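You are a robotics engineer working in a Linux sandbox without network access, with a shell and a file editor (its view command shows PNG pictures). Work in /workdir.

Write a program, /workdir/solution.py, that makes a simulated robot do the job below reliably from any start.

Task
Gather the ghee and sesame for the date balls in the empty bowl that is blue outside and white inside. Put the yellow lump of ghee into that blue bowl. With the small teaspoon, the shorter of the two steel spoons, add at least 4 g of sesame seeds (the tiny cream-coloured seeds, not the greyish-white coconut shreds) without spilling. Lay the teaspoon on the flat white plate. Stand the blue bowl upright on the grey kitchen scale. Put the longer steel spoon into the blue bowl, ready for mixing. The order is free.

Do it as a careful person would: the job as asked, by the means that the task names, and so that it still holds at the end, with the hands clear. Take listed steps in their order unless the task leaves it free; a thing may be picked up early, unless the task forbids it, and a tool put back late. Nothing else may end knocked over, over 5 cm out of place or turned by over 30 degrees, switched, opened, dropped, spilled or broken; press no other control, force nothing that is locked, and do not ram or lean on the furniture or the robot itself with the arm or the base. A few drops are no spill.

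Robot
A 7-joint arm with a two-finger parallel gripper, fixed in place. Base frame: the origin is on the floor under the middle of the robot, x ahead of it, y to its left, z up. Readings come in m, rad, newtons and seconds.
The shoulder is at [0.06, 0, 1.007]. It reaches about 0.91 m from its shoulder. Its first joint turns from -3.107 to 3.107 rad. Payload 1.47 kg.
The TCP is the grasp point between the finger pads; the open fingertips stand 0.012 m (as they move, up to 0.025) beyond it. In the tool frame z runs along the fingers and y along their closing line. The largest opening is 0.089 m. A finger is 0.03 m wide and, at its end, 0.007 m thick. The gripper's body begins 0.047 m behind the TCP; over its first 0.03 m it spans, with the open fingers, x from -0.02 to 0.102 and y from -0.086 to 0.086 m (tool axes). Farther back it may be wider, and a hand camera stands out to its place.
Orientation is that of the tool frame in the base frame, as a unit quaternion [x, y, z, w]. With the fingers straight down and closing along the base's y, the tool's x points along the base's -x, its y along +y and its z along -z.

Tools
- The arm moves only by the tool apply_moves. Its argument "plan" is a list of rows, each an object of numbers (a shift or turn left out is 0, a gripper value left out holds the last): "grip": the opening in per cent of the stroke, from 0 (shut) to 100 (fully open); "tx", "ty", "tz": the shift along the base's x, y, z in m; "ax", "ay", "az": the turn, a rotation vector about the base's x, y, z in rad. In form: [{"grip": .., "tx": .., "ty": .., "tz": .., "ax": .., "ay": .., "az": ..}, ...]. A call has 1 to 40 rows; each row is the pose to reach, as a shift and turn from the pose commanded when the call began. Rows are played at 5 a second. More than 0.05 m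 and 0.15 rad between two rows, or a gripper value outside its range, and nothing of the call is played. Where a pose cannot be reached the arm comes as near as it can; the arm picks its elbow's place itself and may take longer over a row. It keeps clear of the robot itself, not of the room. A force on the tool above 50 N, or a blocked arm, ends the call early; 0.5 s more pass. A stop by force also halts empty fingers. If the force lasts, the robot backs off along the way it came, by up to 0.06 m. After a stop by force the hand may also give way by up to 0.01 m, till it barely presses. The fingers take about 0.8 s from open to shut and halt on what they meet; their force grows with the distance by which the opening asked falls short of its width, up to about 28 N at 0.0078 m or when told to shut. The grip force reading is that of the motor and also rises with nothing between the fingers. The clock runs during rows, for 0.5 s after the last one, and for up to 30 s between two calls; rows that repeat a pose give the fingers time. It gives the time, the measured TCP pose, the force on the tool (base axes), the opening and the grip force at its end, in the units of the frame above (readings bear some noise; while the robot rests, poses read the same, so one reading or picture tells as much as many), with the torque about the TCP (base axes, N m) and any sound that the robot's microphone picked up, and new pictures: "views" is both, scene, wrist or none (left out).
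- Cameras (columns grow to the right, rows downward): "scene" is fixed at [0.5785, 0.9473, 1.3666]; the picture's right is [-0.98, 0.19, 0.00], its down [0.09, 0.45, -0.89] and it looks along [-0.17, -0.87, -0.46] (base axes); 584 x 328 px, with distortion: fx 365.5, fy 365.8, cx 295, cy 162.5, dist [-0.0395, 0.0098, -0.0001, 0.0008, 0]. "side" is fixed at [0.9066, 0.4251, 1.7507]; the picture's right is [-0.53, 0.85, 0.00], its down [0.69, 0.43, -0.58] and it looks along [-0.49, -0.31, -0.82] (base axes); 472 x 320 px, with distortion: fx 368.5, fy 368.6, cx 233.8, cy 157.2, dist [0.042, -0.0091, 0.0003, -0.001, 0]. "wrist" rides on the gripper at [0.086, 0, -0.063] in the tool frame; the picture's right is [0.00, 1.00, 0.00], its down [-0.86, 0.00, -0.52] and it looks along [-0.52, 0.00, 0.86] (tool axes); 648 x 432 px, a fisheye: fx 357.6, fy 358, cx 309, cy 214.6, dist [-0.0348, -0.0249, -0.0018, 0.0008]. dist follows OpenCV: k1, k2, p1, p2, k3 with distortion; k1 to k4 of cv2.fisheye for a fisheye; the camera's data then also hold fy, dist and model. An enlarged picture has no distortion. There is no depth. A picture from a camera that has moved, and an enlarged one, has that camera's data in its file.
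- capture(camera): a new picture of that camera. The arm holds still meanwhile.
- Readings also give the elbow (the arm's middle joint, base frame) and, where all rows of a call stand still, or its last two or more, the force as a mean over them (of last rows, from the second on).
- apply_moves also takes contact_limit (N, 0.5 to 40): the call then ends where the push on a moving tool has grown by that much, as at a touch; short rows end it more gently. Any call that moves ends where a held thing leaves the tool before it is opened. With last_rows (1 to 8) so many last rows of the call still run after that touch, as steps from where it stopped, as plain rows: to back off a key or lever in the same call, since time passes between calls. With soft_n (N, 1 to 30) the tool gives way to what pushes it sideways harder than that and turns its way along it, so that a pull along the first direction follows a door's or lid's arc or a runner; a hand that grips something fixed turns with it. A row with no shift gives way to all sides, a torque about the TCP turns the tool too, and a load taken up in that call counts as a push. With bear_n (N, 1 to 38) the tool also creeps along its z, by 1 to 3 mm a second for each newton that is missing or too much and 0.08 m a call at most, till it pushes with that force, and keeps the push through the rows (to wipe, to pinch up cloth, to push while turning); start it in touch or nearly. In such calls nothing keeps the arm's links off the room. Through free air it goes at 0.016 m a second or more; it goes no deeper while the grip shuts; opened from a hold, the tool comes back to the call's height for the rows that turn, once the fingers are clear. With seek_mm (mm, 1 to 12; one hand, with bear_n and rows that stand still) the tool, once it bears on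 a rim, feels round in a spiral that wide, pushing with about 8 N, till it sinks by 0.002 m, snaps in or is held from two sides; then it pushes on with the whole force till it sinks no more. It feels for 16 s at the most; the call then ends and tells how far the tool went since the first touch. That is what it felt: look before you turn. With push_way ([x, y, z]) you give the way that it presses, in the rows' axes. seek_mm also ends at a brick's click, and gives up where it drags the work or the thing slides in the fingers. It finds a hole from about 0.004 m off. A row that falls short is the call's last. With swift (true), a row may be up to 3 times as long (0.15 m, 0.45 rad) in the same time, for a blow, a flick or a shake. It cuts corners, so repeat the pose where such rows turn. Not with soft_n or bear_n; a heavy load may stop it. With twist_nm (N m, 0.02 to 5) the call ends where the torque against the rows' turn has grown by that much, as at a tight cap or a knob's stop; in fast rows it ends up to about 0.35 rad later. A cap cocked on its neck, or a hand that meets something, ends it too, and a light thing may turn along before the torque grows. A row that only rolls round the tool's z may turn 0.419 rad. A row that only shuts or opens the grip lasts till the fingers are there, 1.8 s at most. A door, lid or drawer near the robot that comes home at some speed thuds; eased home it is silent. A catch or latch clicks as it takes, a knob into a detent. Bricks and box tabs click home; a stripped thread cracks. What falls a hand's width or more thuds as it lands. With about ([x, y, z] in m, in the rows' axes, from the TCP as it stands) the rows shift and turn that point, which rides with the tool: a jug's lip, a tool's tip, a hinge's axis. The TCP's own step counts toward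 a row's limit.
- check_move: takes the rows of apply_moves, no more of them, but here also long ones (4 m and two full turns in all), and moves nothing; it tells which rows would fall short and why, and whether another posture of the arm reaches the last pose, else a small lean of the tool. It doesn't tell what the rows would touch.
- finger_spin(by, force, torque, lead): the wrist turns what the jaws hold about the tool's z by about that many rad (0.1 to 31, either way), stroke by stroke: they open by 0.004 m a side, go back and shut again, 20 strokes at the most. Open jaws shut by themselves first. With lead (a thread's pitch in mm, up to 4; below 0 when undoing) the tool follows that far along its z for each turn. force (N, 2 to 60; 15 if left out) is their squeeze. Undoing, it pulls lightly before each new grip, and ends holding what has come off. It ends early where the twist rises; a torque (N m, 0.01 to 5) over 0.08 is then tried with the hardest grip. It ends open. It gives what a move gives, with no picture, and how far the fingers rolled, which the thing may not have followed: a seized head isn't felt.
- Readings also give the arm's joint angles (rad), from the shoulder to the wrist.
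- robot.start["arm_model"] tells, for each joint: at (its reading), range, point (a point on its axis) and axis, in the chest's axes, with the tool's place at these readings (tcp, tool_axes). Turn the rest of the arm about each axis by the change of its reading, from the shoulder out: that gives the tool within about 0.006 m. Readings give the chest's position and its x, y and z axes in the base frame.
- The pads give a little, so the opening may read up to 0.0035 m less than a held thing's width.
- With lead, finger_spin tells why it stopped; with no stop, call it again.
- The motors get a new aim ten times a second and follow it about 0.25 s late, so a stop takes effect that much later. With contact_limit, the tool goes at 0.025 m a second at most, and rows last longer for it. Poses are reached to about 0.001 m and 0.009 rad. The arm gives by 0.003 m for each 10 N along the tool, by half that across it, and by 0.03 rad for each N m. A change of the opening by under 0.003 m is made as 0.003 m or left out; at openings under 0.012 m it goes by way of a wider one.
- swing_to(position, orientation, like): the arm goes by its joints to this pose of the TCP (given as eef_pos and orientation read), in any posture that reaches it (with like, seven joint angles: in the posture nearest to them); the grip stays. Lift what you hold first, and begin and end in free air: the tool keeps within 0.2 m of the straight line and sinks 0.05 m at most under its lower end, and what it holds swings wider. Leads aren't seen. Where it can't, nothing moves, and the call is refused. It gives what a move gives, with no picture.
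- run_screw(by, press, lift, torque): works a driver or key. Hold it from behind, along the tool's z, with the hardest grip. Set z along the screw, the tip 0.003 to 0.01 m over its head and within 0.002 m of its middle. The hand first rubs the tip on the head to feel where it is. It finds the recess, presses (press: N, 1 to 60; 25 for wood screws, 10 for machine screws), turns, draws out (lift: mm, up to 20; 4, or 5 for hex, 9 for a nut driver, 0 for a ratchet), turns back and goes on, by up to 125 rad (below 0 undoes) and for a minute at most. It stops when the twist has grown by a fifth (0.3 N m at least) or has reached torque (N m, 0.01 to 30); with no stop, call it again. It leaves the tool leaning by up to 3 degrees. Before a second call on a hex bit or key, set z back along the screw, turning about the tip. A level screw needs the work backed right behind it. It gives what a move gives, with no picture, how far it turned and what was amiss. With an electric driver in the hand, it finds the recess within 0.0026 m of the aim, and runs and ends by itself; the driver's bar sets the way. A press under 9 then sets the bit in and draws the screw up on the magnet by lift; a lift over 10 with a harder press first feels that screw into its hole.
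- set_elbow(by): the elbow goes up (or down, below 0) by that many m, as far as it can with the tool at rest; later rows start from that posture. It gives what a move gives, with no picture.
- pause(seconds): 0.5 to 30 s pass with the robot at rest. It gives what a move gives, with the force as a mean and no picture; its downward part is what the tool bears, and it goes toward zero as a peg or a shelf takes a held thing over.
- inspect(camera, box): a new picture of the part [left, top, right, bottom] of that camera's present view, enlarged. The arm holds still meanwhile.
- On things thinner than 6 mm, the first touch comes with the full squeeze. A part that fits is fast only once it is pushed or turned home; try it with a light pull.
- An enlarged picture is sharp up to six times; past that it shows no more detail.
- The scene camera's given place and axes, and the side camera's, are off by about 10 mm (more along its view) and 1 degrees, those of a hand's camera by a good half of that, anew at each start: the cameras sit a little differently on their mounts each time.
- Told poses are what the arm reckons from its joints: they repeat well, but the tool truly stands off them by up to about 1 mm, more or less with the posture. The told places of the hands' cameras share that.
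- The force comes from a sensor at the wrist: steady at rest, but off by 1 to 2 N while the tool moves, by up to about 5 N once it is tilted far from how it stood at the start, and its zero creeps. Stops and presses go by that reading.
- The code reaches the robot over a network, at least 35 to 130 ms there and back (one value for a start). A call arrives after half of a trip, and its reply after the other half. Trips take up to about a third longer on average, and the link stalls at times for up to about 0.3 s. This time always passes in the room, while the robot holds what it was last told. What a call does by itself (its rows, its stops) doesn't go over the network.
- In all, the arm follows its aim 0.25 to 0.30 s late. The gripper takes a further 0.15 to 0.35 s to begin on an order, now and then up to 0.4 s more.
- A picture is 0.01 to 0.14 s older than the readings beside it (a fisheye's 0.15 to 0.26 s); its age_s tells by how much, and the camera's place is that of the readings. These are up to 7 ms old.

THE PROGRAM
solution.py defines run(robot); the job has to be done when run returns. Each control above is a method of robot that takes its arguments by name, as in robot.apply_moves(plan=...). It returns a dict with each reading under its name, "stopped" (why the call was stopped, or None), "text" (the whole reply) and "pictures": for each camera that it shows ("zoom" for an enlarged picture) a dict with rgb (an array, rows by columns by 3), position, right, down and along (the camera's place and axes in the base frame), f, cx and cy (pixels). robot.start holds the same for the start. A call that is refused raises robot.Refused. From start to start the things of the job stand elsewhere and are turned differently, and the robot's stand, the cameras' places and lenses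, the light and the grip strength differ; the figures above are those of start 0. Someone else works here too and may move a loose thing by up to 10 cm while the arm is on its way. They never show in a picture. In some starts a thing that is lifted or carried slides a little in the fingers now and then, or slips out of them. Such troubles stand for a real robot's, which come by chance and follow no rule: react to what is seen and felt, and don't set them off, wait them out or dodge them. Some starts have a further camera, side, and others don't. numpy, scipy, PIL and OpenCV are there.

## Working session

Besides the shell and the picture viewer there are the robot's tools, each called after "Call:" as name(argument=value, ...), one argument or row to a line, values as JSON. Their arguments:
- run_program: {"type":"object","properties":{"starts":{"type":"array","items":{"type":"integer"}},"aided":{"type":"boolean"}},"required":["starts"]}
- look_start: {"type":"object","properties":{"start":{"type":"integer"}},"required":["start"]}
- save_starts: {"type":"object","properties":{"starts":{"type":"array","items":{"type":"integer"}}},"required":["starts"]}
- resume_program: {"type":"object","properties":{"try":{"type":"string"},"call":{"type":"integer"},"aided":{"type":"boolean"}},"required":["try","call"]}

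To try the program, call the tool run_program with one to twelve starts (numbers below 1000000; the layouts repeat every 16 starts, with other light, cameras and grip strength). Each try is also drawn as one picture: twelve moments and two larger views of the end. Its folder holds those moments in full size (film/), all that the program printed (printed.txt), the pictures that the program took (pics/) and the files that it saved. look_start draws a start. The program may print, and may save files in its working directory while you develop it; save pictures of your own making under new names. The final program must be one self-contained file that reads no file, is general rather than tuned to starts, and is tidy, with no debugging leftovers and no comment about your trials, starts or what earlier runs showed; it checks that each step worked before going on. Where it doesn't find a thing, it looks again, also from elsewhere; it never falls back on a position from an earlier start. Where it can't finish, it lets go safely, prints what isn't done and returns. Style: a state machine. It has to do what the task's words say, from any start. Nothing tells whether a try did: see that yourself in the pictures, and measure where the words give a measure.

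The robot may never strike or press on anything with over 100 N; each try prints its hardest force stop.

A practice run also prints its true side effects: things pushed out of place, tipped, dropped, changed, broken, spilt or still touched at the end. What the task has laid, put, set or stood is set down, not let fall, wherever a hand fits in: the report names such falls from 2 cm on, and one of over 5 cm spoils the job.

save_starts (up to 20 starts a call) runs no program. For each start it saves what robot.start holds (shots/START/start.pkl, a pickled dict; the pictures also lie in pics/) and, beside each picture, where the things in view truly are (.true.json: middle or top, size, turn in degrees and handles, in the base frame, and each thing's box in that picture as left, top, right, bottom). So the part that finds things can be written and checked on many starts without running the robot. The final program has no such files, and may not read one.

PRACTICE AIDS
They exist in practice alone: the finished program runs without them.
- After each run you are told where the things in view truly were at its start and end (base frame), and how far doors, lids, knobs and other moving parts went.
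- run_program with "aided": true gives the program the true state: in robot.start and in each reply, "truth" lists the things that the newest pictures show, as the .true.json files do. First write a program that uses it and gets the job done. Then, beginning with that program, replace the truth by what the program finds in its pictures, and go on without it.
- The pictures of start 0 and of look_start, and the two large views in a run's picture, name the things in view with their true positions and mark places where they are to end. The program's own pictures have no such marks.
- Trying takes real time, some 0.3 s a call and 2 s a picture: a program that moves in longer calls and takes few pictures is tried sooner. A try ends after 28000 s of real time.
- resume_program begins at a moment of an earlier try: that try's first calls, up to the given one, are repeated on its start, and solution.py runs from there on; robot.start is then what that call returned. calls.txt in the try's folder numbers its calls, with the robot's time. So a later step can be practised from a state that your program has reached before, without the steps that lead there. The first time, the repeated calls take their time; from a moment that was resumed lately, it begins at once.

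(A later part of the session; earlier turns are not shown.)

Call:
run_program(
  starts=[100,101,102],
  aided=true,
)

```text
start 100: the program ran to its end; ended at 44 s after 32 calls; force stops 0; side effects: none; picture: runs/010_start100/film.png
truly, at the start (base frame, m): ghee lump middle [0.284, 0.354, 0.919]; cereal bowl middle [0.445, 0.154, 0.934], turned 151.0 degrees; teaspoon middle [0.493, 0.512, 0.907], turned 52.0 degrees; sesame bowl middle [0.653, 0.249, 0.925], turned -45.0 degrees; side plate middle [0.283, 0.354, 0.91], turned -45.0 degrees; kitchen scale pan top [0.39, 0.632, 0.918], turned -41.0 degrees; spoon middle [0.592, 0.017, 0.909], turned 148.0 degrees; kitchen scale tare button middle [0.363, 0.518, 0.919], slid to -0.0 (shut 0.0, open 0.002); walnut piece middle [0.539, 0.354, 0.932], turned -19.0 degrees; walnut piece middle [0.544, 0.338, 0.929], turned -42.0 degrees
truly, at the end (base frame, m): ghee lump middle [0.284, 0.354, 0.919]; cereal bowl middle [0.445, 0.154, 0.934], turned 151.0 degrees; teaspoon middle [0.493, 0.512, 0.907], turned 52.0 degrees; sesame bowl middle [0.653, 0.249, 0.925], turned -45.0 degrees; side plate middle [0.283, 0.354, 0.91], turned -45.0 degrees; kitchen scale pan top [0.39, 0.632, 0.918], turned -41.0 degrees; spoon middle [0.592, 0.017, 0.909], turned 148.0 degrees; kitchen scale middle [0.378, 0.619, 0.909], turned -41.0 degrees; kitchen scale tare button middle [0.363, 0.518, 0.919], slid to -0.0 (shut 0.0, open 0.002); pulse key middle [0.559, 0.758, 0.931], slid to -0.0 (shut 0.0, open 0.002); grinder lid middle [0.622, 0.821, 1.093], turned -45.0 degrees; pistachio bowl middle [0.596, 0.449, 0.925], turned -45.0 degrees; grinder jug middle [0.637, 0.805, 1.029], turned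 -45.0 degrees; walnut piece middle [0.539, 0.354, 0.932], turned -19.0 degrees; walnut piece middle [0.579, 0.375, 0.931], turned -45.0 degrees; walnut piece middle [0.568, 0.363, 0.927], turned -46.0 degrees
truly, parts that move: kitchen scale tare button slides from 0 (shut) to 2 (open) mm: -0 at the start, -0 to -0 on the way, -0 at the end; pulse key slides from 0 (shut) to 2 (open) mm: -0 at the start, -0 to -0 on the way, -0 at the end
[-0.0001, -0.0001, 1.0071] ['scene', 'wrist', 'side']

start 101: the program ran to its end; ended at 38 s after 32 calls; force stops 0; side effects: none; picture: runs/010_start101/film.png
truly, at the start (base frame, m): ghee lump middle [0.284, 0.354, 0.919]; cereal bowl middle [0.384, 0.147, 0.934], turned -115.0 degrees; teaspoon middle [0.496, 0.512, 0.907], turned 32.0 degrees; sesame bowl middle [0.653, 0.249, 0.925], turned -45.0 degrees; side plate middle [0.283, 0.354, 0.91], turned -45.0 degrees; kitchen scale pan top [0.39, 0.632, 0.918], turned -41.0 degrees; spoon middle [0.728, 0.008, 0.909], turned 147.0 degrees; kitchen scale tare button middle [0.363, 0.518, 0.919], slid to -0.0 (shut 0.0, open 0.002)
truly, at the end (base frame, m): ghee lump middle [0.284, 0.354, 0.919]; cereal bowl middle [0.384, 0.147, 0.934], turned -115.0 degrees; teaspoon middle [0.496, 0.512, 0.907], turned 32.0 degrees; sesame bowl middle [0.653, 0.249, 0.925], turned -45.0 degrees; side plate middle [0.283, 0.354, 0.91], turned -45.0 degrees; kitchen scale pan top [0.39, 0.632, 0.918], turned -41.0 degrees; spoon middle [0.728, 0.008, 0.909], turned 147.0 degrees; kitchen scale middle [0.378, 0.619, 0.909], turned -41.0 degrees; kitchen scale tare button middle [0.363, 0.518, 0.919], slid to -0.0 (shut 0.0, open 0.002); pulse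 key middle [0.559, 0.758, 0.931], slid to -0.0 (shut 0.0, open 0.002); grinder lid middle [0.622, 0.821, 1.093], turned -45.0 degrees; pistachio bowl middle [0.596, 0.449, 0.925], turned -45.0 degrees; grinder jug middle [0.637, 0.805, 1.029], turned -45.0 degrees; walnut piece middle [0.539, 0.354, 0.932], turned -19.0 degrees; walnut piece middle [0.579, 0.375, 0.931], turned -45.0 degrees; walnut piece middle [0.568, 0.363, 0.927], turned -46.0 degrees
truly, parts that move: kitchen scale tare button slides from 0 (shut) to 2 (open) mm: -0 at the start, -0 to -0 on the way, -0 at the end; hob power key slides from 0 (shut) to 2 (open) mm: -0 at the start, -0 to -0 on the way, -0 at the end; pulse key slides from 0 (shut) to 2 (open) mm: -0 at the start, -0 to -0 on the way, -0 at the end
[-0.0003, -0.0, 1.0072] ['scene', 'wrist', 'side']

start 102: the program ran to its end; ended at 43 s after 32 calls; force stops 0; side effects: none; picture: runs/010_start102/film.png
truly, at the start (base frame, m): ghee lump middle [0.284, 0.354, 0.919]; cereal bowl middle [0.432, 0.19, 0.934], turned -51.0 degrees; teaspoon middle [0.479, 0.536, 0.907], turned -144.0 degrees; sesame bowl middle [0.653, 0.248, 0.925], turned -45.0 degrees; side plate middle [0.283, 0.354, 0.91], turned -45.0 degrees; kitchen scale pan top [0.39, 0.632, 0.918], turned -41.0 degrees; spoon middle [0.532, -0.003, 0.909], turned -124.0 degrees; walnut piece middle [0.544, 0.338, 0.929], turned -42.0 degrees; walnut piece middle [0.54, 0.354, 0.932], turned -19.0 degrees; walnut half middle [0.562, 0.307, 0.93], turned -54.0 degrees; walnut half middle [0.561, 0.325, 0.933], turned -46.0 degrees; walnut piece middle [0.549, 0.36, 0.925], turned -43.0 degrees; walnut piece middle [0.557, 0.353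, 0.927], turned -20.0 degrees; kitchen scale tare button middle [0.363, 0.518, 0.919], slid to -0.0 (shut 0.0, open 0.002); walnut piece middle [0.582, 0.298, 0.927], turned -21.0 degrees; walnut half middle [0.585, 0.316, 0.932], turned -54.0 degrees
truly, at the end (base frame, m): ghee lump middle [0.284, 0.354, 0.919]; cereal bowl middle [0.432, 0.19, 0.934], turned -51.0 degrees; teaspoon middle [0.479, 0.536, 0.907], turned -144.0 degrees; sesame bowl middle [0.653, 0.248, 0.925], turned -45.0 degrees; side plate middle [0.283, 0.354, 0.91], turned -45.0 degrees; kitchen scale pan top [0.39, 0.632, 0.918], turned -41.0 degrees; spoon middle [0.532, -0.003, 0.909], turned -124.0 degrees; kitchen scale middle [0.378, 0.619, 0.909], turned -41.0 degrees; kitchen scale tare button middle [0.363, 0.518, 0.919], slid to -0.0 (shut 0.0, open 0.002); pulse key middle [0.559, 0.757, 0.931], slid to -0.0 (shut 0.0, open 0.002); grinder lid middle [0.622, 0.82, 1.093], turned -45.0 degrees; pistachio bowl middle [0.596, 0.449, 0.925], turned -45.0 degrees; grinder jug middle [0.637, 0.805, 1.029], turned -45.0 degrees; walnut piece middle [0.54, 0.354, 0.932], turned -19.0 degrees; walnut piece middle [0.549, 0.36, 0.925], turned -43.0 degrees; walnut piece middle [0.579, 0.375, 0.931], turned -45.0 degrees
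truly, parts that move: kitchen scale tare button slides from 0 (shut) to 2 (open) mm: -0 at the start, -0 to -0 on the way, -0 at the end; pulse key slides from 0 (shut) to 2 (open) mm: -0 at the start, -0 to -0 on the way, -0 at the end
[0.0002, 0.0001, 1.007] ['scene', 'wrist', 'side']
```

Call:
run_program(
  starts=[103,104,105,106,107,108,109,110,111,112,113,114],
  aided=true,
)

```text
start 103: the simulator could not run this start; take another

start 104: the program ran to its end; ended at 40 s after 32 calls; force stops 0; side effects: none; picture: runs/011_start104/film.png
truly, at the start (base frame, m): ghee lump middle [0.284, 0.354, 0.919]; cereal bowl middle [0.419, 0.151, 0.934], turned -91.0 degrees; teaspoon middle [0.427, 0.477, 0.907], turned 37.0 degrees; sesame bowl middle [0.653, 0.248, 0.925], turned -45.0 degrees; side plate middle [0.283, 0.354, 0.91], turned -45.0 degrees; kitchen scale pan top [0.39, 0.632, 0.918], turned -41.0 degrees; spoon middle [0.724, 0.035, 0.909], turned 164.0 degrees; kitchen scale tare button middle [0.363, 0.518, 0.919], slid to -0.0 (shut 0.0, open 0.002)
truly, at the end (base frame, m): ghee lump middle [0.284, 0.354, 0.919]; cereal bowl middle [0.419, 0.151, 0.934], turned -91.0 degrees; teaspoon middle [0.427, 0.477, 0.907], turned 37.0 degrees; sesame bowl middle [0.653, 0.248, 0.925], turned -45.0 degrees; side plate middle [0.283, 0.354, 0.91], turned -45.0 degrees; kitchen scale pan top [0.39, 0.632, 0.918], turned -41.0 degrees; spoon middle [0.724, 0.035, 0.909], turned 164.0 degrees; kitchen scale middle [0.378, 0.619, 0.909], turned -41.0 degrees; kitchen scale tare button middle [0.363, 0.518, 0.919], slid to -0.0 (shut 0.0, open 0.002); pulse key middle [0.559, 0.757, 0.931], slid to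 -0.0 (shut 0.0, open 0.002); grinder lid middle [0.622, 0.82, 1.093], turned -45.0 degrees; pistachio bowl middle [0.596, 0.449, 0.925], turned -45.0 degrees; grinder jug middle [0.637, 0.805, 1.029], turned -45.0 degrees; walnut piece middle [0.54, 0.354, 0.932], turned -19.0 degrees; walnut piece middle [0.579, 0.375, 0.931], turned -45.0 degrees; walnut piece middle [0.568, 0.363, 0.927], turned -46.0 degrees
truly, parts that move: kitchen scale tare button slides from 0 (shut) to 2 (open) mm: -0 at the start, -0 to -0 on the way, -0 at the end; pulse key slides from 0 (shut) to 2 (open) mm: -0 at the start, -0 to -0 on the way, -0 at the end
[0.0, 0.0001, 1.007] ['scene', 'wrist', 'side']

start 105: the program ran to its end; ended at 40 s after 32 calls; force stops 0; side effects: none; picture: runs/011_start105/film.png
truly, at the start (base frame, m): ghee lump middle [0.319, 0.318, 0.919]; cereal bowl middle [0.41, 0.106, 0.934], turned 28.0 degrees; teaspoon middle [0.534, 0.453, 0.907], turned -140.0 degrees; sesame bowl middle [0.688, 0.213, 0.925], turned -45.0 degrees; side plate middle [0.318, 0.318, 0.91], turned -45.0 degrees; kitchen scale pan top [0.425, 0.597, 0.918], turned -41.0 degrees; spoon middle [0.677, 0.021, 0.909], turned -76.0 degrees
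truly, at the end (base frame, m): ghee lump middle [0.319, 0.318, 0.919]; cereal bowl middle [0.41, 0.106, 0.934], turned 28.0 degrees; teaspoon middle [0.534, 0.453, 0.907], turned -140.0 degrees; sesame bowl middle [0.688, 0.213, 0.925], turned -45.0 degrees; side plate middle [0.318, 0.318, 0.91], turned -45.0 degrees; kitchen scale pan top [0.425, 0.597, 0.918], turned -41.0 degrees; spoon middle [0.677, 0.021, 0.909], turned -76.0 degrees; kitchen scale middle [0.413, 0.584, 0.909], turned -41.0 degrees; kitchen scale tare button middle [0.399, 0.483, 0.919], slid to -0.0 (shut 0.0, open 0.002); pulse key middle [0.594, 0.722, 0.931], slid to -0.0 (shut 0.0, open 0.002); grinder lid middle [0.657, 0.785, 1.093], turned -45.0 degrees; pistachio bowl middle [0.631, 0.413, 0.925], turned -45.0 degrees; grinder jug middle [0.673, 0.77, 1.029], turned -45.0 degrees; walnut piece middle [0.575, 0.319, 0.932], turned -19.0 degrees; walnut piece middle [0.614, 0.34, 0.931], turned -45.0 degrees; walnut piece middle [0.603, 0.328, 0.927], turned -46.0 degrees
truly, parts that move: kitchen scale tare button slides from 0 (shut) to 2 (open) mm: -0 at the start, -0 to -0 on the way, -0 at the end; pulse key slides from 0 (shut) to 2 (open) mm: -0 at the start, -0 to -0 on the way, -0 at the end
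[0.0001, 0.0001, 1.0071] ['scene', 'wrist', 'side']

start 106: the program ran to its end; ended at 40 s after 32 calls; force stops 0; side effects: none; picture: runs/011_start106/film.png
truly, at the start (base frame, m): ghee lump middle [0.284, 0.283, 0.919]; cereal bowl middle [0.496, 0.089, 0.934], turned 49.0 degrees; teaspoon middle [0.518, 0.482, 0.907], turned 38.0 degrees; sesame bowl middle [0.653, 0.178, 0.925], turned -45.0 degrees; side plate middle [0.283, 0.283, 0.91], turned -45.0 degrees; kitchen scale pan top [0.39, 0.562, 0.918], turned -41.0 degrees; spoon middle [0.673, -0.028, 0.909], turned 157.0 degrees; kitchen scale tare button middle [0.363, 0.447, 0.919], slid to -0.0 (shut 0.0, open 0.002); walnut piece middle [0.539, 0.284, 0.932], turned -19.0 degrees; walnut piece middle [0.544, 0.268, 0.929], turned -42.0 degrees; walnut half middle [0.561, 0.255, 0.933], turned -46.0 degrees; walnut piece middle [0.557, 0.282, 0.927], turned -20.0 degrees; walnut half middle [0.562, 0.236, 0.93], turned -54.0 degrees; walnut piece middle [0.578, 0.27, 0.929], turned -52.0 degrees; walnut piece middle [0.583, 0.291, 0.934], turned -48.0 degrees; walnut piece middle [0.579, 0.305, 0.931], turned -45.0 degrees
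truly, at the end (base frame, m): ghee lump middle [0.284, 0.283, 0.919]; cereal bowl middle [0.496, 0.089, 0.934], turned 49.0 degrees; teaspoon middle [0.518, 0.482, 0.907], turned 38.0 degrees; sesame bowl middle [0.653, 0.178, 0.925], turned -45.0 degrees; side plate middle [0.283, 0.283, 0.91], turned -45.0 degrees; kitchen scale pan top [0.39, 0.562, 0.918], turned -41.0 degrees; spoon middle [0.673, -0.028, 0.909], turned 157.0 degrees; kitchen scale middle [0.378, 0.548, 0.909], turned -41.0 degrees; kitchen scale tare button middle [0.363, 0.447, 0.919], slid to -0.0 (shut 0.0, open 0.002); pulse key middle [0.559, 0.687, 0.931], slid to -0.0 (shut 0.0, open 0.002); grinder lid middle [0.622, 0.75, 1.093], turned -45.0 degrees; pistachio bowl middle [0.596, 0.378, 0.925], turned -45.0 degrees; grinder jug middle [0.637, 0.735, 1.029], turned -45.0 degrees; walnut piece middle [0.539, 0.284, 0.932], turned -19.0 degrees; walnut piece middle [0.579, 0.305, 0.931], turned -45.0 degrees; walnut piece middle [0.568, 0.292, 0.927], turned -46.0 degrees
truly, parts that move: kitchen scale tare button slides from 0 (shut) to 2 (open) mm: -0 at the start, -0 to -0 on the way, -0 at the end; pulse key slides from 0 (shut) to 2 (open) mm: -0 at the start, -0 to -0 on the way, -0 at the end
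[0.0, 0.0002, 1.0071] ['scene', 'wrist', 'side']

start 107: the program ran to its end; ended at 40 s after 32 calls; force stops 0; side effects: none; picture: runs/011_start107/film.png
truly, at the start (base frame, m): ghee lump middle [0.284, 0.354, 0.919]; cereal bowl middle [0.511, 0.125, 0.934], turned 140.0 degrees; teaspoon middle [0.449, 0.499, 0.907], turned 49.0 degrees; sesame bowl middle [0.653, 0.249, 0.925], turned -45.0 degrees; side plate middle [0.283, 0.354, 0.91], turned -45.0 degrees; kitchen scale pan top [0.39, 0.632, 0.918], turned -41.0 degrees; spoon middle [0.67, 0.007, 0.909], turned 149.0 degrees; kitchen scale tare button middle [0.363, 0.518, 0.919], slid to -0.0 (shut 0.0, open 0.002); walnut piece middle [0.539, 0.354, 0.932], turned -19.0 degrees; kitchen scale middle [0.378, 0.619, 0.909], turned -41.0 degrees; walnut piece middle [0.544, 0.338, 0.929], turned -42.0 degrees; walnut piece middle [0.557, 0.353, 0.927], turned -20.0 degrees; walnut half middle [0.561, 0.325, 0.933], turned -46.0 degrees; walnut half middle [0.562, 0.307, 0.93], turned -54.0 degrees; walnut piece middle [0.579, 0.375, 0.931], turned -45.0 degrees; walnut piece middle [0.578, 0.341, 0.929], turned -52.0 degrees
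truly, at the end (base frame, m): ghee lump middle [0.284, 0.354, 0.919]; cereal bowl middle [0.511, 0.125, 0.934], turned 140.0 degrees; teaspoon middle [0.449, 0.499, 0.907], turned 49.0 degrees; sesame bowl middle [0.653, 0.249, 0.925], turned -45.0 degrees; side plate middle [0.283, 0.354, 0.91], turned -45.0 degrees; kitchen scale pan top [0.39, 0.632, 0.918], turned -41.0 degrees; spoon middle [0.67, 0.007, 0.909], turned 149.0 degrees; kitchen scale middle [0.378, 0.619, 0.909], turned -41.0 degrees; kitchen scale tare button middle [0.363, 0.518, 0.919], slid to -0.0 (shut 0.0, open 0.002); pulse key middle [0.559, 0.758, 0.931], slid to -0.0 (shut 0.0, open 0.002); grinder lid middle [0.622, 0.821, 1.093], turned -45.0 degrees; pistachio bowl middle [0.596, 0.449, 0.925], turned -45.0 degrees; grinder jug middle [0.637, 0.805, 1.029], turned -45.0 degrees; walnut piece middle [0.539, 0.354, 0.932], turned -19.0 degrees; walnut piece middle [0.579, 0.375, 0.931], turned -45.0 degrees; walnut piece middle [0.568, 0.363, 0.927], turned -46.0 degrees
truly, parts that move: kitchen scale tare button slides from 0 (shut) to 2 (open) mm: -0 at the start, -0 to -0 on the way, -0 at the end; pulse key slides from 0 (shut) to 2 (open) mm: -0 at the start, -0 to -0 on the way, -0 at the end
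[-0.0001, -0.0001, 1.0071] ['scene', 'wrist', 'side']

start 108: the program ran to its end; ended at 40 s after 32 calls; force stops 0; side effects: none; picture: runs/011_start108/film.png
truly, at the start (base frame, m): ghee lump middle [0.319, 0.248, 0.919]; cereal bowl middle [0.445, 0.062, 0.934], turned 91.0 degrees; teaspoon middle [0.532, 0.406, 0.907], turned -134.0 degrees; sesame bowl middle [0.688, 0.143, 0.925], turned -45.0 degrees; side plate middle [0.318, 0.248, 0.91], turned -45.0 degrees; kitchen scale pan top [0.425, 0.526, 0.918], turned -41.0 degrees; spoon middle [0.648, -0.075, 0.909], turned -148.0 degrees; kitchen scale tare button middle [0.399, 0.412, 0.919], slid to -0.0 (shut 0.0, open 0.002); kitchen scale middle [0.413, 0.513, 0.909], turned -41.0 degrees; steel mixing bowl middle [0.205, 0.757, 0.95], turned -45.0 degrees
truly, at the end (base frame, m): ghee lump middle [0.319, 0.248, 0.919]; cereal bowl middle [0.445, 0.062, 0.934], turned 91.0 degrees; teaspoon middle [0.532, 0.406, 0.907], turned -134.0 degrees; sesame bowl middle [0.688, 0.143, 0.925], turned -45.0 degrees; side plate middle [0.318, 0.248, 0.91], turned -45.0 degrees; kitchen scale pan top [0.425, 0.526, 0.918], turned -41.0 degrees; spoon middle [0.648, -0.075, 0.909], turned -148.0 degrees; kitchen scale middle [0.413, 0.513, 0.909], turned -41.0 degrees; kitchen scale tare button middle [0.399, 0.412, 0.919], slid to -0.0 (shut 0.0, open 0.002); pulse key middle [0.594, 0.651, 0.931], slid to -0.0 (shut 0.0, open 0.002); grinder lid middle [0.657, 0.714, 1.093], turned -45.0 degrees; pistachio bowl middle [0.631, 0.343, 0.925], turned -45.0 degrees; grinder jug middle [0.673, 0.699, 1.029], turned -45.0 degrees; walnut piece middle [0.575, 0.248, 0.932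], turned -19.0 degrees; walnut piece middle [0.614, 0.269, 0.931], turned -45.0 degrees; steel mixing bowl middle [0.205, 0.757, 0.95], turned -45.0 degrees
truly, parts that move: kitchen scale tare button slides from 0 (shut) to 2 (open) mm: -0 at the start, -0 to -0 on the way, -0 at the end; pulse key slides from 0 (shut) to 2 (open) mm: -0 at the start, -0 to -0 on the way, -0 at the end
[-0.0001, -0.0001, 1.007] ['scene', 'wrist', 'side']

start 109: the program ran to its end; ended at 41 s after 32 calls; force stops 0; side effects: none; picture: runs/011_start109/film.png
truly, at the start (base frame, m): ghee lump middle [0.319, 0.318, 0.919]; cereal bowl middle [0.431, 0.082, 0.934], turned 142.0 degrees; teaspoon middle [0.535, 0.461, 0.907], turned -124.0 degrees; sesame bowl middle [0.688, 0.213, 0.925], turned -45.0 degrees; side plate middle [0.318, 0.318, 0.91], turned -45.0 degrees; kitchen scale pan top [0.425, 0.597, 0.918], turned -41.0 degrees; spoon middle [0.674, -0.129, 0.909], turned 144.0 degrees; walnut half middle [0.597, 0.271, 0.93], turned -54.0 degrees; walnut piece middle [0.617, 0.262, 0.927], turned -21.0 degrees; walnut half middle [0.596, 0.29, 0.933], turned -46.0 degrees; walnut piece middle [0.579, 0.303, 0.929], turned -42.0 degrees; walnut half middle [0.62, 0.281, 0.932], turned -54.0 degrees; walnut piece middle [0.575, 0.319, 0.932], turned -19.0 degrees; walnut piece middle [0.592, 0.318, 0.927], turned -20.0 degrees; walnut piece middle [0.646, 0.28, 0.935], turned -64.0 degrees; walnut piece middle [0.641, 0.288, 0.935], turned -31.0 degrees
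truly, at the end (base frame, m): ghee lump middle [0.319, 0.318, 0.919]; cereal bowl middle [0.431, 0.082, 0.934], turned 142.0 degrees; teaspoon middle [0.535, 0.461, 0.907], turned -124.0 degrees; sesame bowl middle [0.688, 0.213, 0.925], turned -45.0 degrees; side plate middle [0.318, 0.318, 0.91], turned -45.0 degrees; kitchen scale pan top [0.425, 0.597, 0.918], turned -41.0 degrees; spoon middle [0.674, -0.129, 0.909], turned 144.0 degrees; kitchen scale middle [0.413, 0.584, 0.909], turned -41.0 degrees; kitchen scale tare button middle [0.399, 0.483, 0.919], slid to -0.0 (shut 0.0, open 0.002); pulse key middle [0.594, 0.722, 0.931], slid to -0.0 (shut 0.0, open 0.002); grinder lid middle [0.657, 0.785, 1.093], turned -45.0 degrees; pistachio bowl middle [0.631, 0.413, 0.925], turned -45.0 degrees; grinder jug middle [0.673, 0.77, 1.029], turned -45.0 degrees; walnut piece middle [0.575, 0.319, 0.932], turned -19.0 degrees; walnut piece middle [0.614, 0.34, 0.931], turned -45.0 degrees; walnut piece middle [0.603, 0.328, 0.927], turned -46.0 degrees
truly, parts that move: kitchen scale tare button slides from 0 (shut) to 2 (open) mm: -0 at the start, -0 to -0 on the way, -0 at the end; hob power key slides from 0 (shut) to 2 (open) mm: -0 at the start, -0 to -0 on the way, -0 at the end; pulse key slides from 0 (shut) to 2 (open) mm: -0 at the start, -0 to -0 on the way, -0 at the end
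[-0.0001, -0.0001, 1.007] ['scene', 'wrist', 'side']

start 110: the program ran to its end; ended at 40 s after 32 calls; force stops 0; side effects: none; picture: runs/011_start110/film.png
truly, at the start (base frame, m): ghee lump middle [0.248, 0.318, 0.919]; cereal bowl middle [0.383, 0.137, 0.934], turned -135.0 degrees; teaspoon middle [0.503, 0.493, 0.907], turned 46.0 degrees; sesame bowl middle [0.617, 0.213, 0.925], turned -45.0 degrees; side plate middle [0.247, 0.318, 0.91], turned -45.0 degrees; kitchen scale pan top [0.355, 0.597, 0.918], turned -41.0 degrees; spoon middle [0.595, -0.061, 0.909], turned 146.0 degrees; walnut half middle [0.527, 0.271, 0.93], turned -54.0 degrees; walnut half middle [0.525, 0.29, 0.933], turned -46.0 degrees; walnut piece middle [0.508, 0.303, 0.929], turned -42.0 degrees; walnut half middle [0.549, 0.281, 0.932], turned -54.0 degrees; walnut piece middle [0.504, 0.319, 0.932], turned -19.0 degrees; walnut piece middle [0.521, 0.318, 0.927], turned -20.0 degrees; walnut bowl middle [0.54, 0.3, 0.925], turned -45.0 degrees; walnut piece middle [0.542, 0.305, 0.929], turned -52.0 degrees
truly, at the end (base frame, m): ghee lump middle [0.248, 0.318, 0.919]; cereal bowl middle [0.383, 0.137, 0.934], turned -135.0 degrees; teaspoon middle [0.503, 0.493, 0.907], turned 46.0 degrees; sesame bowl middle [0.617, 0.213, 0.925], turned -45.0 degrees; side plate middle [0.247, 0.318, 0.91], turned -45.0 degrees; kitchen scale pan top [0.355, 0.597, 0.918], turned -41.0 degrees; spoon middle [0.595, -0.061, 0.909], turned 146.0 degrees; kitchen scale middle [0.343, 0.583, 0.909], turned -41.0 degrees; kitchen scale tare button middle [0.328, 0.483, 0.919], slid to -0.0 (shut 0.0, open 0.002); pulse key middle [0.524, 0.722,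 0.931], slid to -0.0 (shut 0.0, open 0.002); grinder lid middle [0.587, 0.785, 1.093], turned -45.0 degrees; pistachio bowl middle [0.561, 0.413, 0.925], turned -45.0 degrees; grinder jug middle [0.602, 0.77, 1.029], turned -45.0 degrees; walnut piece middle [0.504, 0.319, 0.932], turned -19.0 degrees; walnut piece middle [0.544, 0.34, 0.931], turned -45.0 degrees; walnut piece middle [0.532, 0.328, 0.927], turned -46.0 degrees
truly, parts that move: kitchen scale tare button slides from 0 (shut) to 2 (open) mm: -0 at the start, -0 to -0 on the way, -0 at the end; pulse key slides from 0 (shut) to 2 (open) mm: -0 at the start, -0 to -0 on the way, -0 at the end
[0.0, -0.0, 1.0069] ['scene', 'wrist', 'side']

start 111: the program ran to its end; ended at 40 s after 32 calls; force stops 0; side effects: none; picture: runs/011_start111/film.png
truly, at the start (base frame, m): ghee lump middle [0.248, 0.318, 0.919]; cereal bowl middle [0.406, 0.147, 0.934], turned 89.0 degrees; teaspoon middle [0.44, 0.473, 0.907], turned -120.0 degrees; sesame bowl middle [0.617, 0.213, 0.925], turned -45.0 degrees; side plate middle [0.247, 0.318, 0.91], turned -45.0 degrees; kitchen scale pan top [0.355, 0.597, 0.918], turned -41.0 degrees; spoon middle [0.567, 0.007, 0.909], turned 0.0 degrees; walnut half middle [0.527, 0.271, 0.93], turned -54.0 degrees; walnut piece middle [0.546, 0.262, 0.927], turned -21.0 degrees; walnut half middle [0.525, 0.29, 0.933], turned -46.0 degrees; walnut half middle [0.549, 0.281, 0.932], turned -54.0 degrees; walnut piece middle [0.508, 0.303, 0.929], turned -42.0 degrees; walnut piece middle [0.575, 0.28, 0.935], turned -64.0 degrees; walnut piece middle [0.57, 0.288, 0.935], turned -31.0 degrees
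truly, at the end (base frame, m): ghee lump middle [0.248, 0.318, 0.919]; cereal bowl middle [0.406, 0.147, 0.934], turned 89.0 degrees; teaspoon middle [0.44, 0.473, 0.907], turned -120.0 degrees; sesame bowl middle [0.617, 0.213, 0.925], turned -45.0 degrees; side plate middle [0.247, 0.318, 0.91], turned -45.0 degrees; kitchen scale pan top [0.355, 0.597, 0.918], turned -41.0 degrees; spoon middle [0.567, 0.007, 0.909], turned 0.0 degrees; kitchen scale middle [0.343, 0.583, 0.909], turned -41.0 degrees; kitchen scale tare button middle [0.328, 0.483, 0.919], slid to -0.0 (shut 0.0, open 0.002); pulse key middle [0.524, 0.722, 0.931], slid to -0.0 (shut 0.0, open 0.002); grinder lid middle [0.587, 0.785, 1.093], turned -45.0 degrees; pistachio bowl middle [0.561, 0.413, 0.925], turned -45.0 degrees; grinder jug middle [0.602, 0.77, 1.029], turned -45.0 degrees; walnut piece middle [0.504, 0.319, 0.932], turned -19.0 degrees; walnut piece middle [0.544, 0.34, 0.931], turned -45.0 degrees; walnut piece middle [0.532, 0.328, 0.927], turned -46.0 degrees
truly, parts that move: kitchen scale tare button slides from 0 (shut) to 2 (open) mm: -0 at the start, -0 to -0 on the way, -0 at the end; pulse key slides from 0 (shut) to 2 (open) mm: -0 at the start, -0 to -0 on the way, -0 at the end
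[0.0001, -0.0001, 1.0069] ['scene', 'wrist', 'side']

start 112: the program ran to its end; ended at 41 s after 32 calls; force stops 0; side effects: none; picture: runs/011_start112/film.png
truly, at the start (base frame, m): ghee lump middle [0.319, 0.248, 0.919]; cereal bowl middle [0.461, 0.067, 0.934], turned 84.0 degrees; teaspoon middle [0.549, 0.397, 0.907], turned -139.0 degrees; sesame bowl middle [0.688, 0.143, 0.925], turned -45.0 degrees; side plate middle [0.318, 0.248, 0.91], turned -45.0 degrees; kitchen scale pan top [0.425, 0.526, 0.918], turned -41.0 degrees; spoon middle [0.622, -0.14, 0.909], turned -145.0 degrees
truly, at the end (base frame, m): ghee lump middle [0.319, 0.248, 0.919]; cereal bowl middle [0.461, 0.067, 0.934], turned 84.0 degrees; teaspoon middle [0.549, 0.397, 0.907], turned -139.0 degrees; sesame bowl middle [0.688, 0.143, 0.925], turned -45.0 degrees; side plate middle [0.318, 0.248, 0.91], turned -45.0 degrees; kitchen scale pan top [0.425, 0.526, 0.918], turned -41.0 degrees; spoon middle [0.622, -0.14, 0.909], turned -145.0 degrees; kitchen scale middle [0.413, 0.513, 0.909], turned -41.0 degrees; kitchen scale tare button middle [0.399, 0.412, 0.919], slid to -0.0 (shut 0.0, open 0.002); pulse key middle [0.594, 0.651, 0.931], slid to -0.0 (shut 0.0, open 0.002); grinder lid middle [0.657, 0.714, 1.093], turned -45.0 degrees; pistachio bowl middle [0.631, 0.343, 0.925], turned -45.0 degrees; grinder jug middle [0.673, 0.699, 1.029], turned -45.0 degrees; walnut piece middle [0.575, 0.248, 0.932], turned -19.0 degrees; walnut piece middle [0.614, 0.269, 0.931], turned -45.0 degrees; walnut piece middle [0.603, 0.257, 0.927], turned -46.0 degrees
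truly, parts that move: kitchen scale tare button slides from 0 (shut) to 2 (open) mm: -0 at the start, -0 to -0 on the way, -0 at the end; pulse key slides from 0 (shut) to 2 (open) mm: -0 at the start, -0 to -0 on the way, -0 at the end
[0.0, -0.0001, 1.0071] ['scene', 'wrist', 'side']

start 113: the program ran to its end; ended at 43 s after 32 calls; force stops 0; side effects: none; picture: runs/011_start113/film.png
truly, at the start (base frame, m): ghee lump middle [0.319, 0.318, 0.919]; cereal bowl middle [0.477, 0.097, 0.934], turned 140.0 degrees; teaspoon middle [0.522, 0.478, 0.907], turned -138.0 degrees; sesame bowl middle [0.688, 0.213, 0.925], turned -45.0 degrees; side plate middle [0.318, 0.318, 0.91], turned -45.0 degrees; kitchen scale pan top [0.425, 0.597, 0.918], turned -41.0 degrees; spoon middle [0.723, -0.074, 0.909], turned 33.0 degrees; walnut half middle [0.597, 0.271, 0.93], turned -54.0 degrees; walnut piece middle [0.579, 0.303, 0.929], turned -42.0 degrees; walnut half middle [0.596, 0.29, 0.933], turned -46.0 degrees; walnut piece middle [0.575, 0.319, 0.932], turned -19.0 degrees
truly, at the end (base frame, m): ghee lump middle [0.319, 0.318, 0.919]; cereal bowl middle [0.477, 0.097, 0.934], turned 140.0 degrees; teaspoon middle [0.522, 0.478, 0.907], turned -138.0 degrees; sesame bowl middle [0.688, 0.213, 0.925], turned -45.0 degrees; side plate middle [0.318, 0.318, 0.91], turned -45.0 degrees; kitchen scale pan top [0.425, 0.597, 0.918], turned -41.0 degrees; spoon middle [0.723, -0.074, 0.909], turned 33.0 degrees; kitchen scale middle [0.413, 0.584, 0.909], turned -41.0 degrees; kitchen scale tare button middle [0.399, 0.483, 0.919], slid to -0.0 (shut 0.0, open 0.002); pulse key middle [0.594, 0.722, 0.931], slid to -0.0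 (shut 0.0, open 0.002); grinder lid middle [0.657, 0.785, 1.093], turned -45.0 degrees; pistachio bowl middle [0.631, 0.413, 0.925], turned -45.0 degrees; grinder jug middle [0.673, 0.77, 1.029], turned -45.0 degrees; walnut piece middle [0.575, 0.319, 0.932], turned -19.0 degrees; walnut piece middle [0.614, 0.34, 0.931], turned -45.0 degrees; walnut piece middle [0.603, 0.328, 0.927], turned -46.0 degrees
truly, parts that move: kitchen scale tare button slides from 0 (shut) to 2 (open) mm: -0 at the start, -0 to -0 on the way, -0 at the end; hob power key slides from 0 (shut) to 2 (open) mm: -0 at the start, -0 to -0 on the way, -0 at the end; pulse key slides from 0 (shut) to 2 (open) mm: -0 at the start, -0 to -0 on the way, -0 at the end
[-0.0, -0.0002, 1.0069] ['scene', 'wrist', 'side']

start 114: the program ran to its end; ended at 40 s after 32 calls; force stops 0; side effects: none; picture: runs/011_start114/film.png
truly, at the start (base frame, m): ghee lump middle [0.319, 0.318, 0.919]; cereal bowl middle [0.407, 0.13, 0.934], turned -127.0 degrees; teaspoon middle [0.502, 0.484, 0.907], turned -124.0 degrees; sesame bowl middle [0.688, 0.213, 0.925], turned -45.0 degrees; side plate middle [0.318, 0.318, 0.91], turned -45.0 degrees; kitchen scale pan top [0.425, 0.597, 0.918], turned -41.0 degrees; spoon middle [0.549, -0.012, 0.909], turned -128.0 degrees
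truly, at the end (base frame, m): ghee lump middle [0.319, 0.318, 0.919]; cereal bowl middle [0.407, 0.13, 0.934], turned -127.0 degrees; teaspoon middle [0.502, 0.484, 0.907], turned -124.0 degrees; sesame bowl middle [0.688, 0.213, 0.925], turned -45.0 degrees; side plate middle [0.318, 0.318, 0.91], turned -45.0 degrees; kitchen scale pan top [0.425, 0.597, 0.918], turned -41.0 degrees; spoon middle [0.549, -0.012, 0.909], turned -128.0 degrees; kitchen scale middle [0.413, 0.584, 0.909], turned -41.0 degrees; kitchen scale tare button middle [0.399, 0.483, 0.919], slid to -0.0 (shut 0.0, open 0.002); pulse key middle [0.594, 0.722, 0.931], slid to -0.0 (shut 0.0, open 0.002); grinder lid middle [0.657, 0.785, 1.093], turned -45.0 degrees; pistachio bowl middle [0.631, 0.413, 0.925], turned -45.0 degrees; grinder jug middle [0.673, 0.77, 1.029], turned -45.0 degrees; walnut piece middle [0.575, 0.319, 0.932], turned -19.0 degrees; walnut piece middle [0.614, 0.34, 0.931], turned -45.0 degrees; walnut piece middle [0.603, 0.328, 0.927], turned -46.0 degrees
truly, parts that move: kitchen scale tare button slides from 0 (shut) to 2 (open) mm: -0 at the start, -0 to -0 on the way, -0 at the end; pulse key slides from 0 (shut) to 2 (open) mm: -0 at the start, -0 to -0 on the way, -0 at the end
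[-0.0, -0.0001, 1.007] ['scene', 'wrist', 'side']
```

```bash
cd /workdir && ls runs/010_start100 runs/010_start100/pics | head -40 && python3 - <<'E'
import pickle,cv2,numpy as np
d=pickle.load(open('runs/010_start100/data.pkl','rb'))
print([x['tag'] for x in d]); print({k:(v if k!='rgb' else v.shape) for k,v in d[0]['pic'].items()})
print(d[0]['truth'][:3])
ims=[cv2.resize(x['pic']['rgb'][:,:,::-1],None,fx=.62,fy=.62,interpolation=cv2.INTER_AREA) for x in d]
ims+= [ims[0]*0]*2
cv2.imwrite('v/m.jpg',np.vstack([np.hstack(ims[i:i+4]) for i in (0,4,8)]))
E
```

```text
runs/010_start100:
calls.txt
data.pkl
film
film.png
pics
printed.txt
solution.py

runs/010_start100/pics:
000_scene.json
000_scene.png
000_side.json
000_side.png
000_wrist.json
000_wrist.png
003_wrist.json
003_wrist.png
007_wrist.json
007_wrist.png
011_wrist.json
011_wrist.png
015_wrist.json
015_wrist.png
018_wrist.json
018_wrist.png
023_wrist.json
023_wrist.png
027_wrist.json
027_wrist.png
030_wrist.json
030_wrist.png
034_wrist.json
034_wrist.png
039_wrist.json
039_wrist.png
['survey', 'survey', 'survey', 'survey', 'spoon', 'sesame bowl', 'cereal bowl', 'ghee lump', 'teaspoon', 'kitchen scale pan']
{'position': array([0.347 , 0.4483, 1.321 ]), 'right': array([ 0.8426, -0.5384,  0.0017]), 'down': array([-0.5384, -0.8426,  0.0023]), 'along': array([ 2.0e-04, -2.8e-03, -1.0e+00]), 'f': 357.6, 'cx': 309.0, 'cy': 214.6, 'fy': 358.0, 'dist': array([-0.0348, -0.0249, -0.0018,  0.0008]), 'model': 'fisheye', 'age_s': 0.221, 'rgb': (432, 648, 3)}
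[{'name': 'ghee lump', 'centre': [0.284, 0.354, 0.919], 'corners': [[0.311, 0.357, 0.923], [0.276, 0.381, 0.917], [0.252, 0.355, 0.916], [0.288, 0.326, 0.917]], 'top_z': 0.938}, {'name': 'cereal bowl', 'centre': [0.445, 0.154, 0.934], 'size': [0.15, 0.148, 0.068], 'yaw': 151.0, 'tilt': 0, 'foot_top_z': [0.9, 0.968]}, {'name': 'teaspoon', 'centre': [0.493, 0.512, 0.907], 'size': [0.14, 0.029, 0.014], 'yaw': 52.0, 'tilt': 0, 'foot_top_z': [0.9, 0.914], 'handles': [[0.482, 0.497, 0.907]]}]
```

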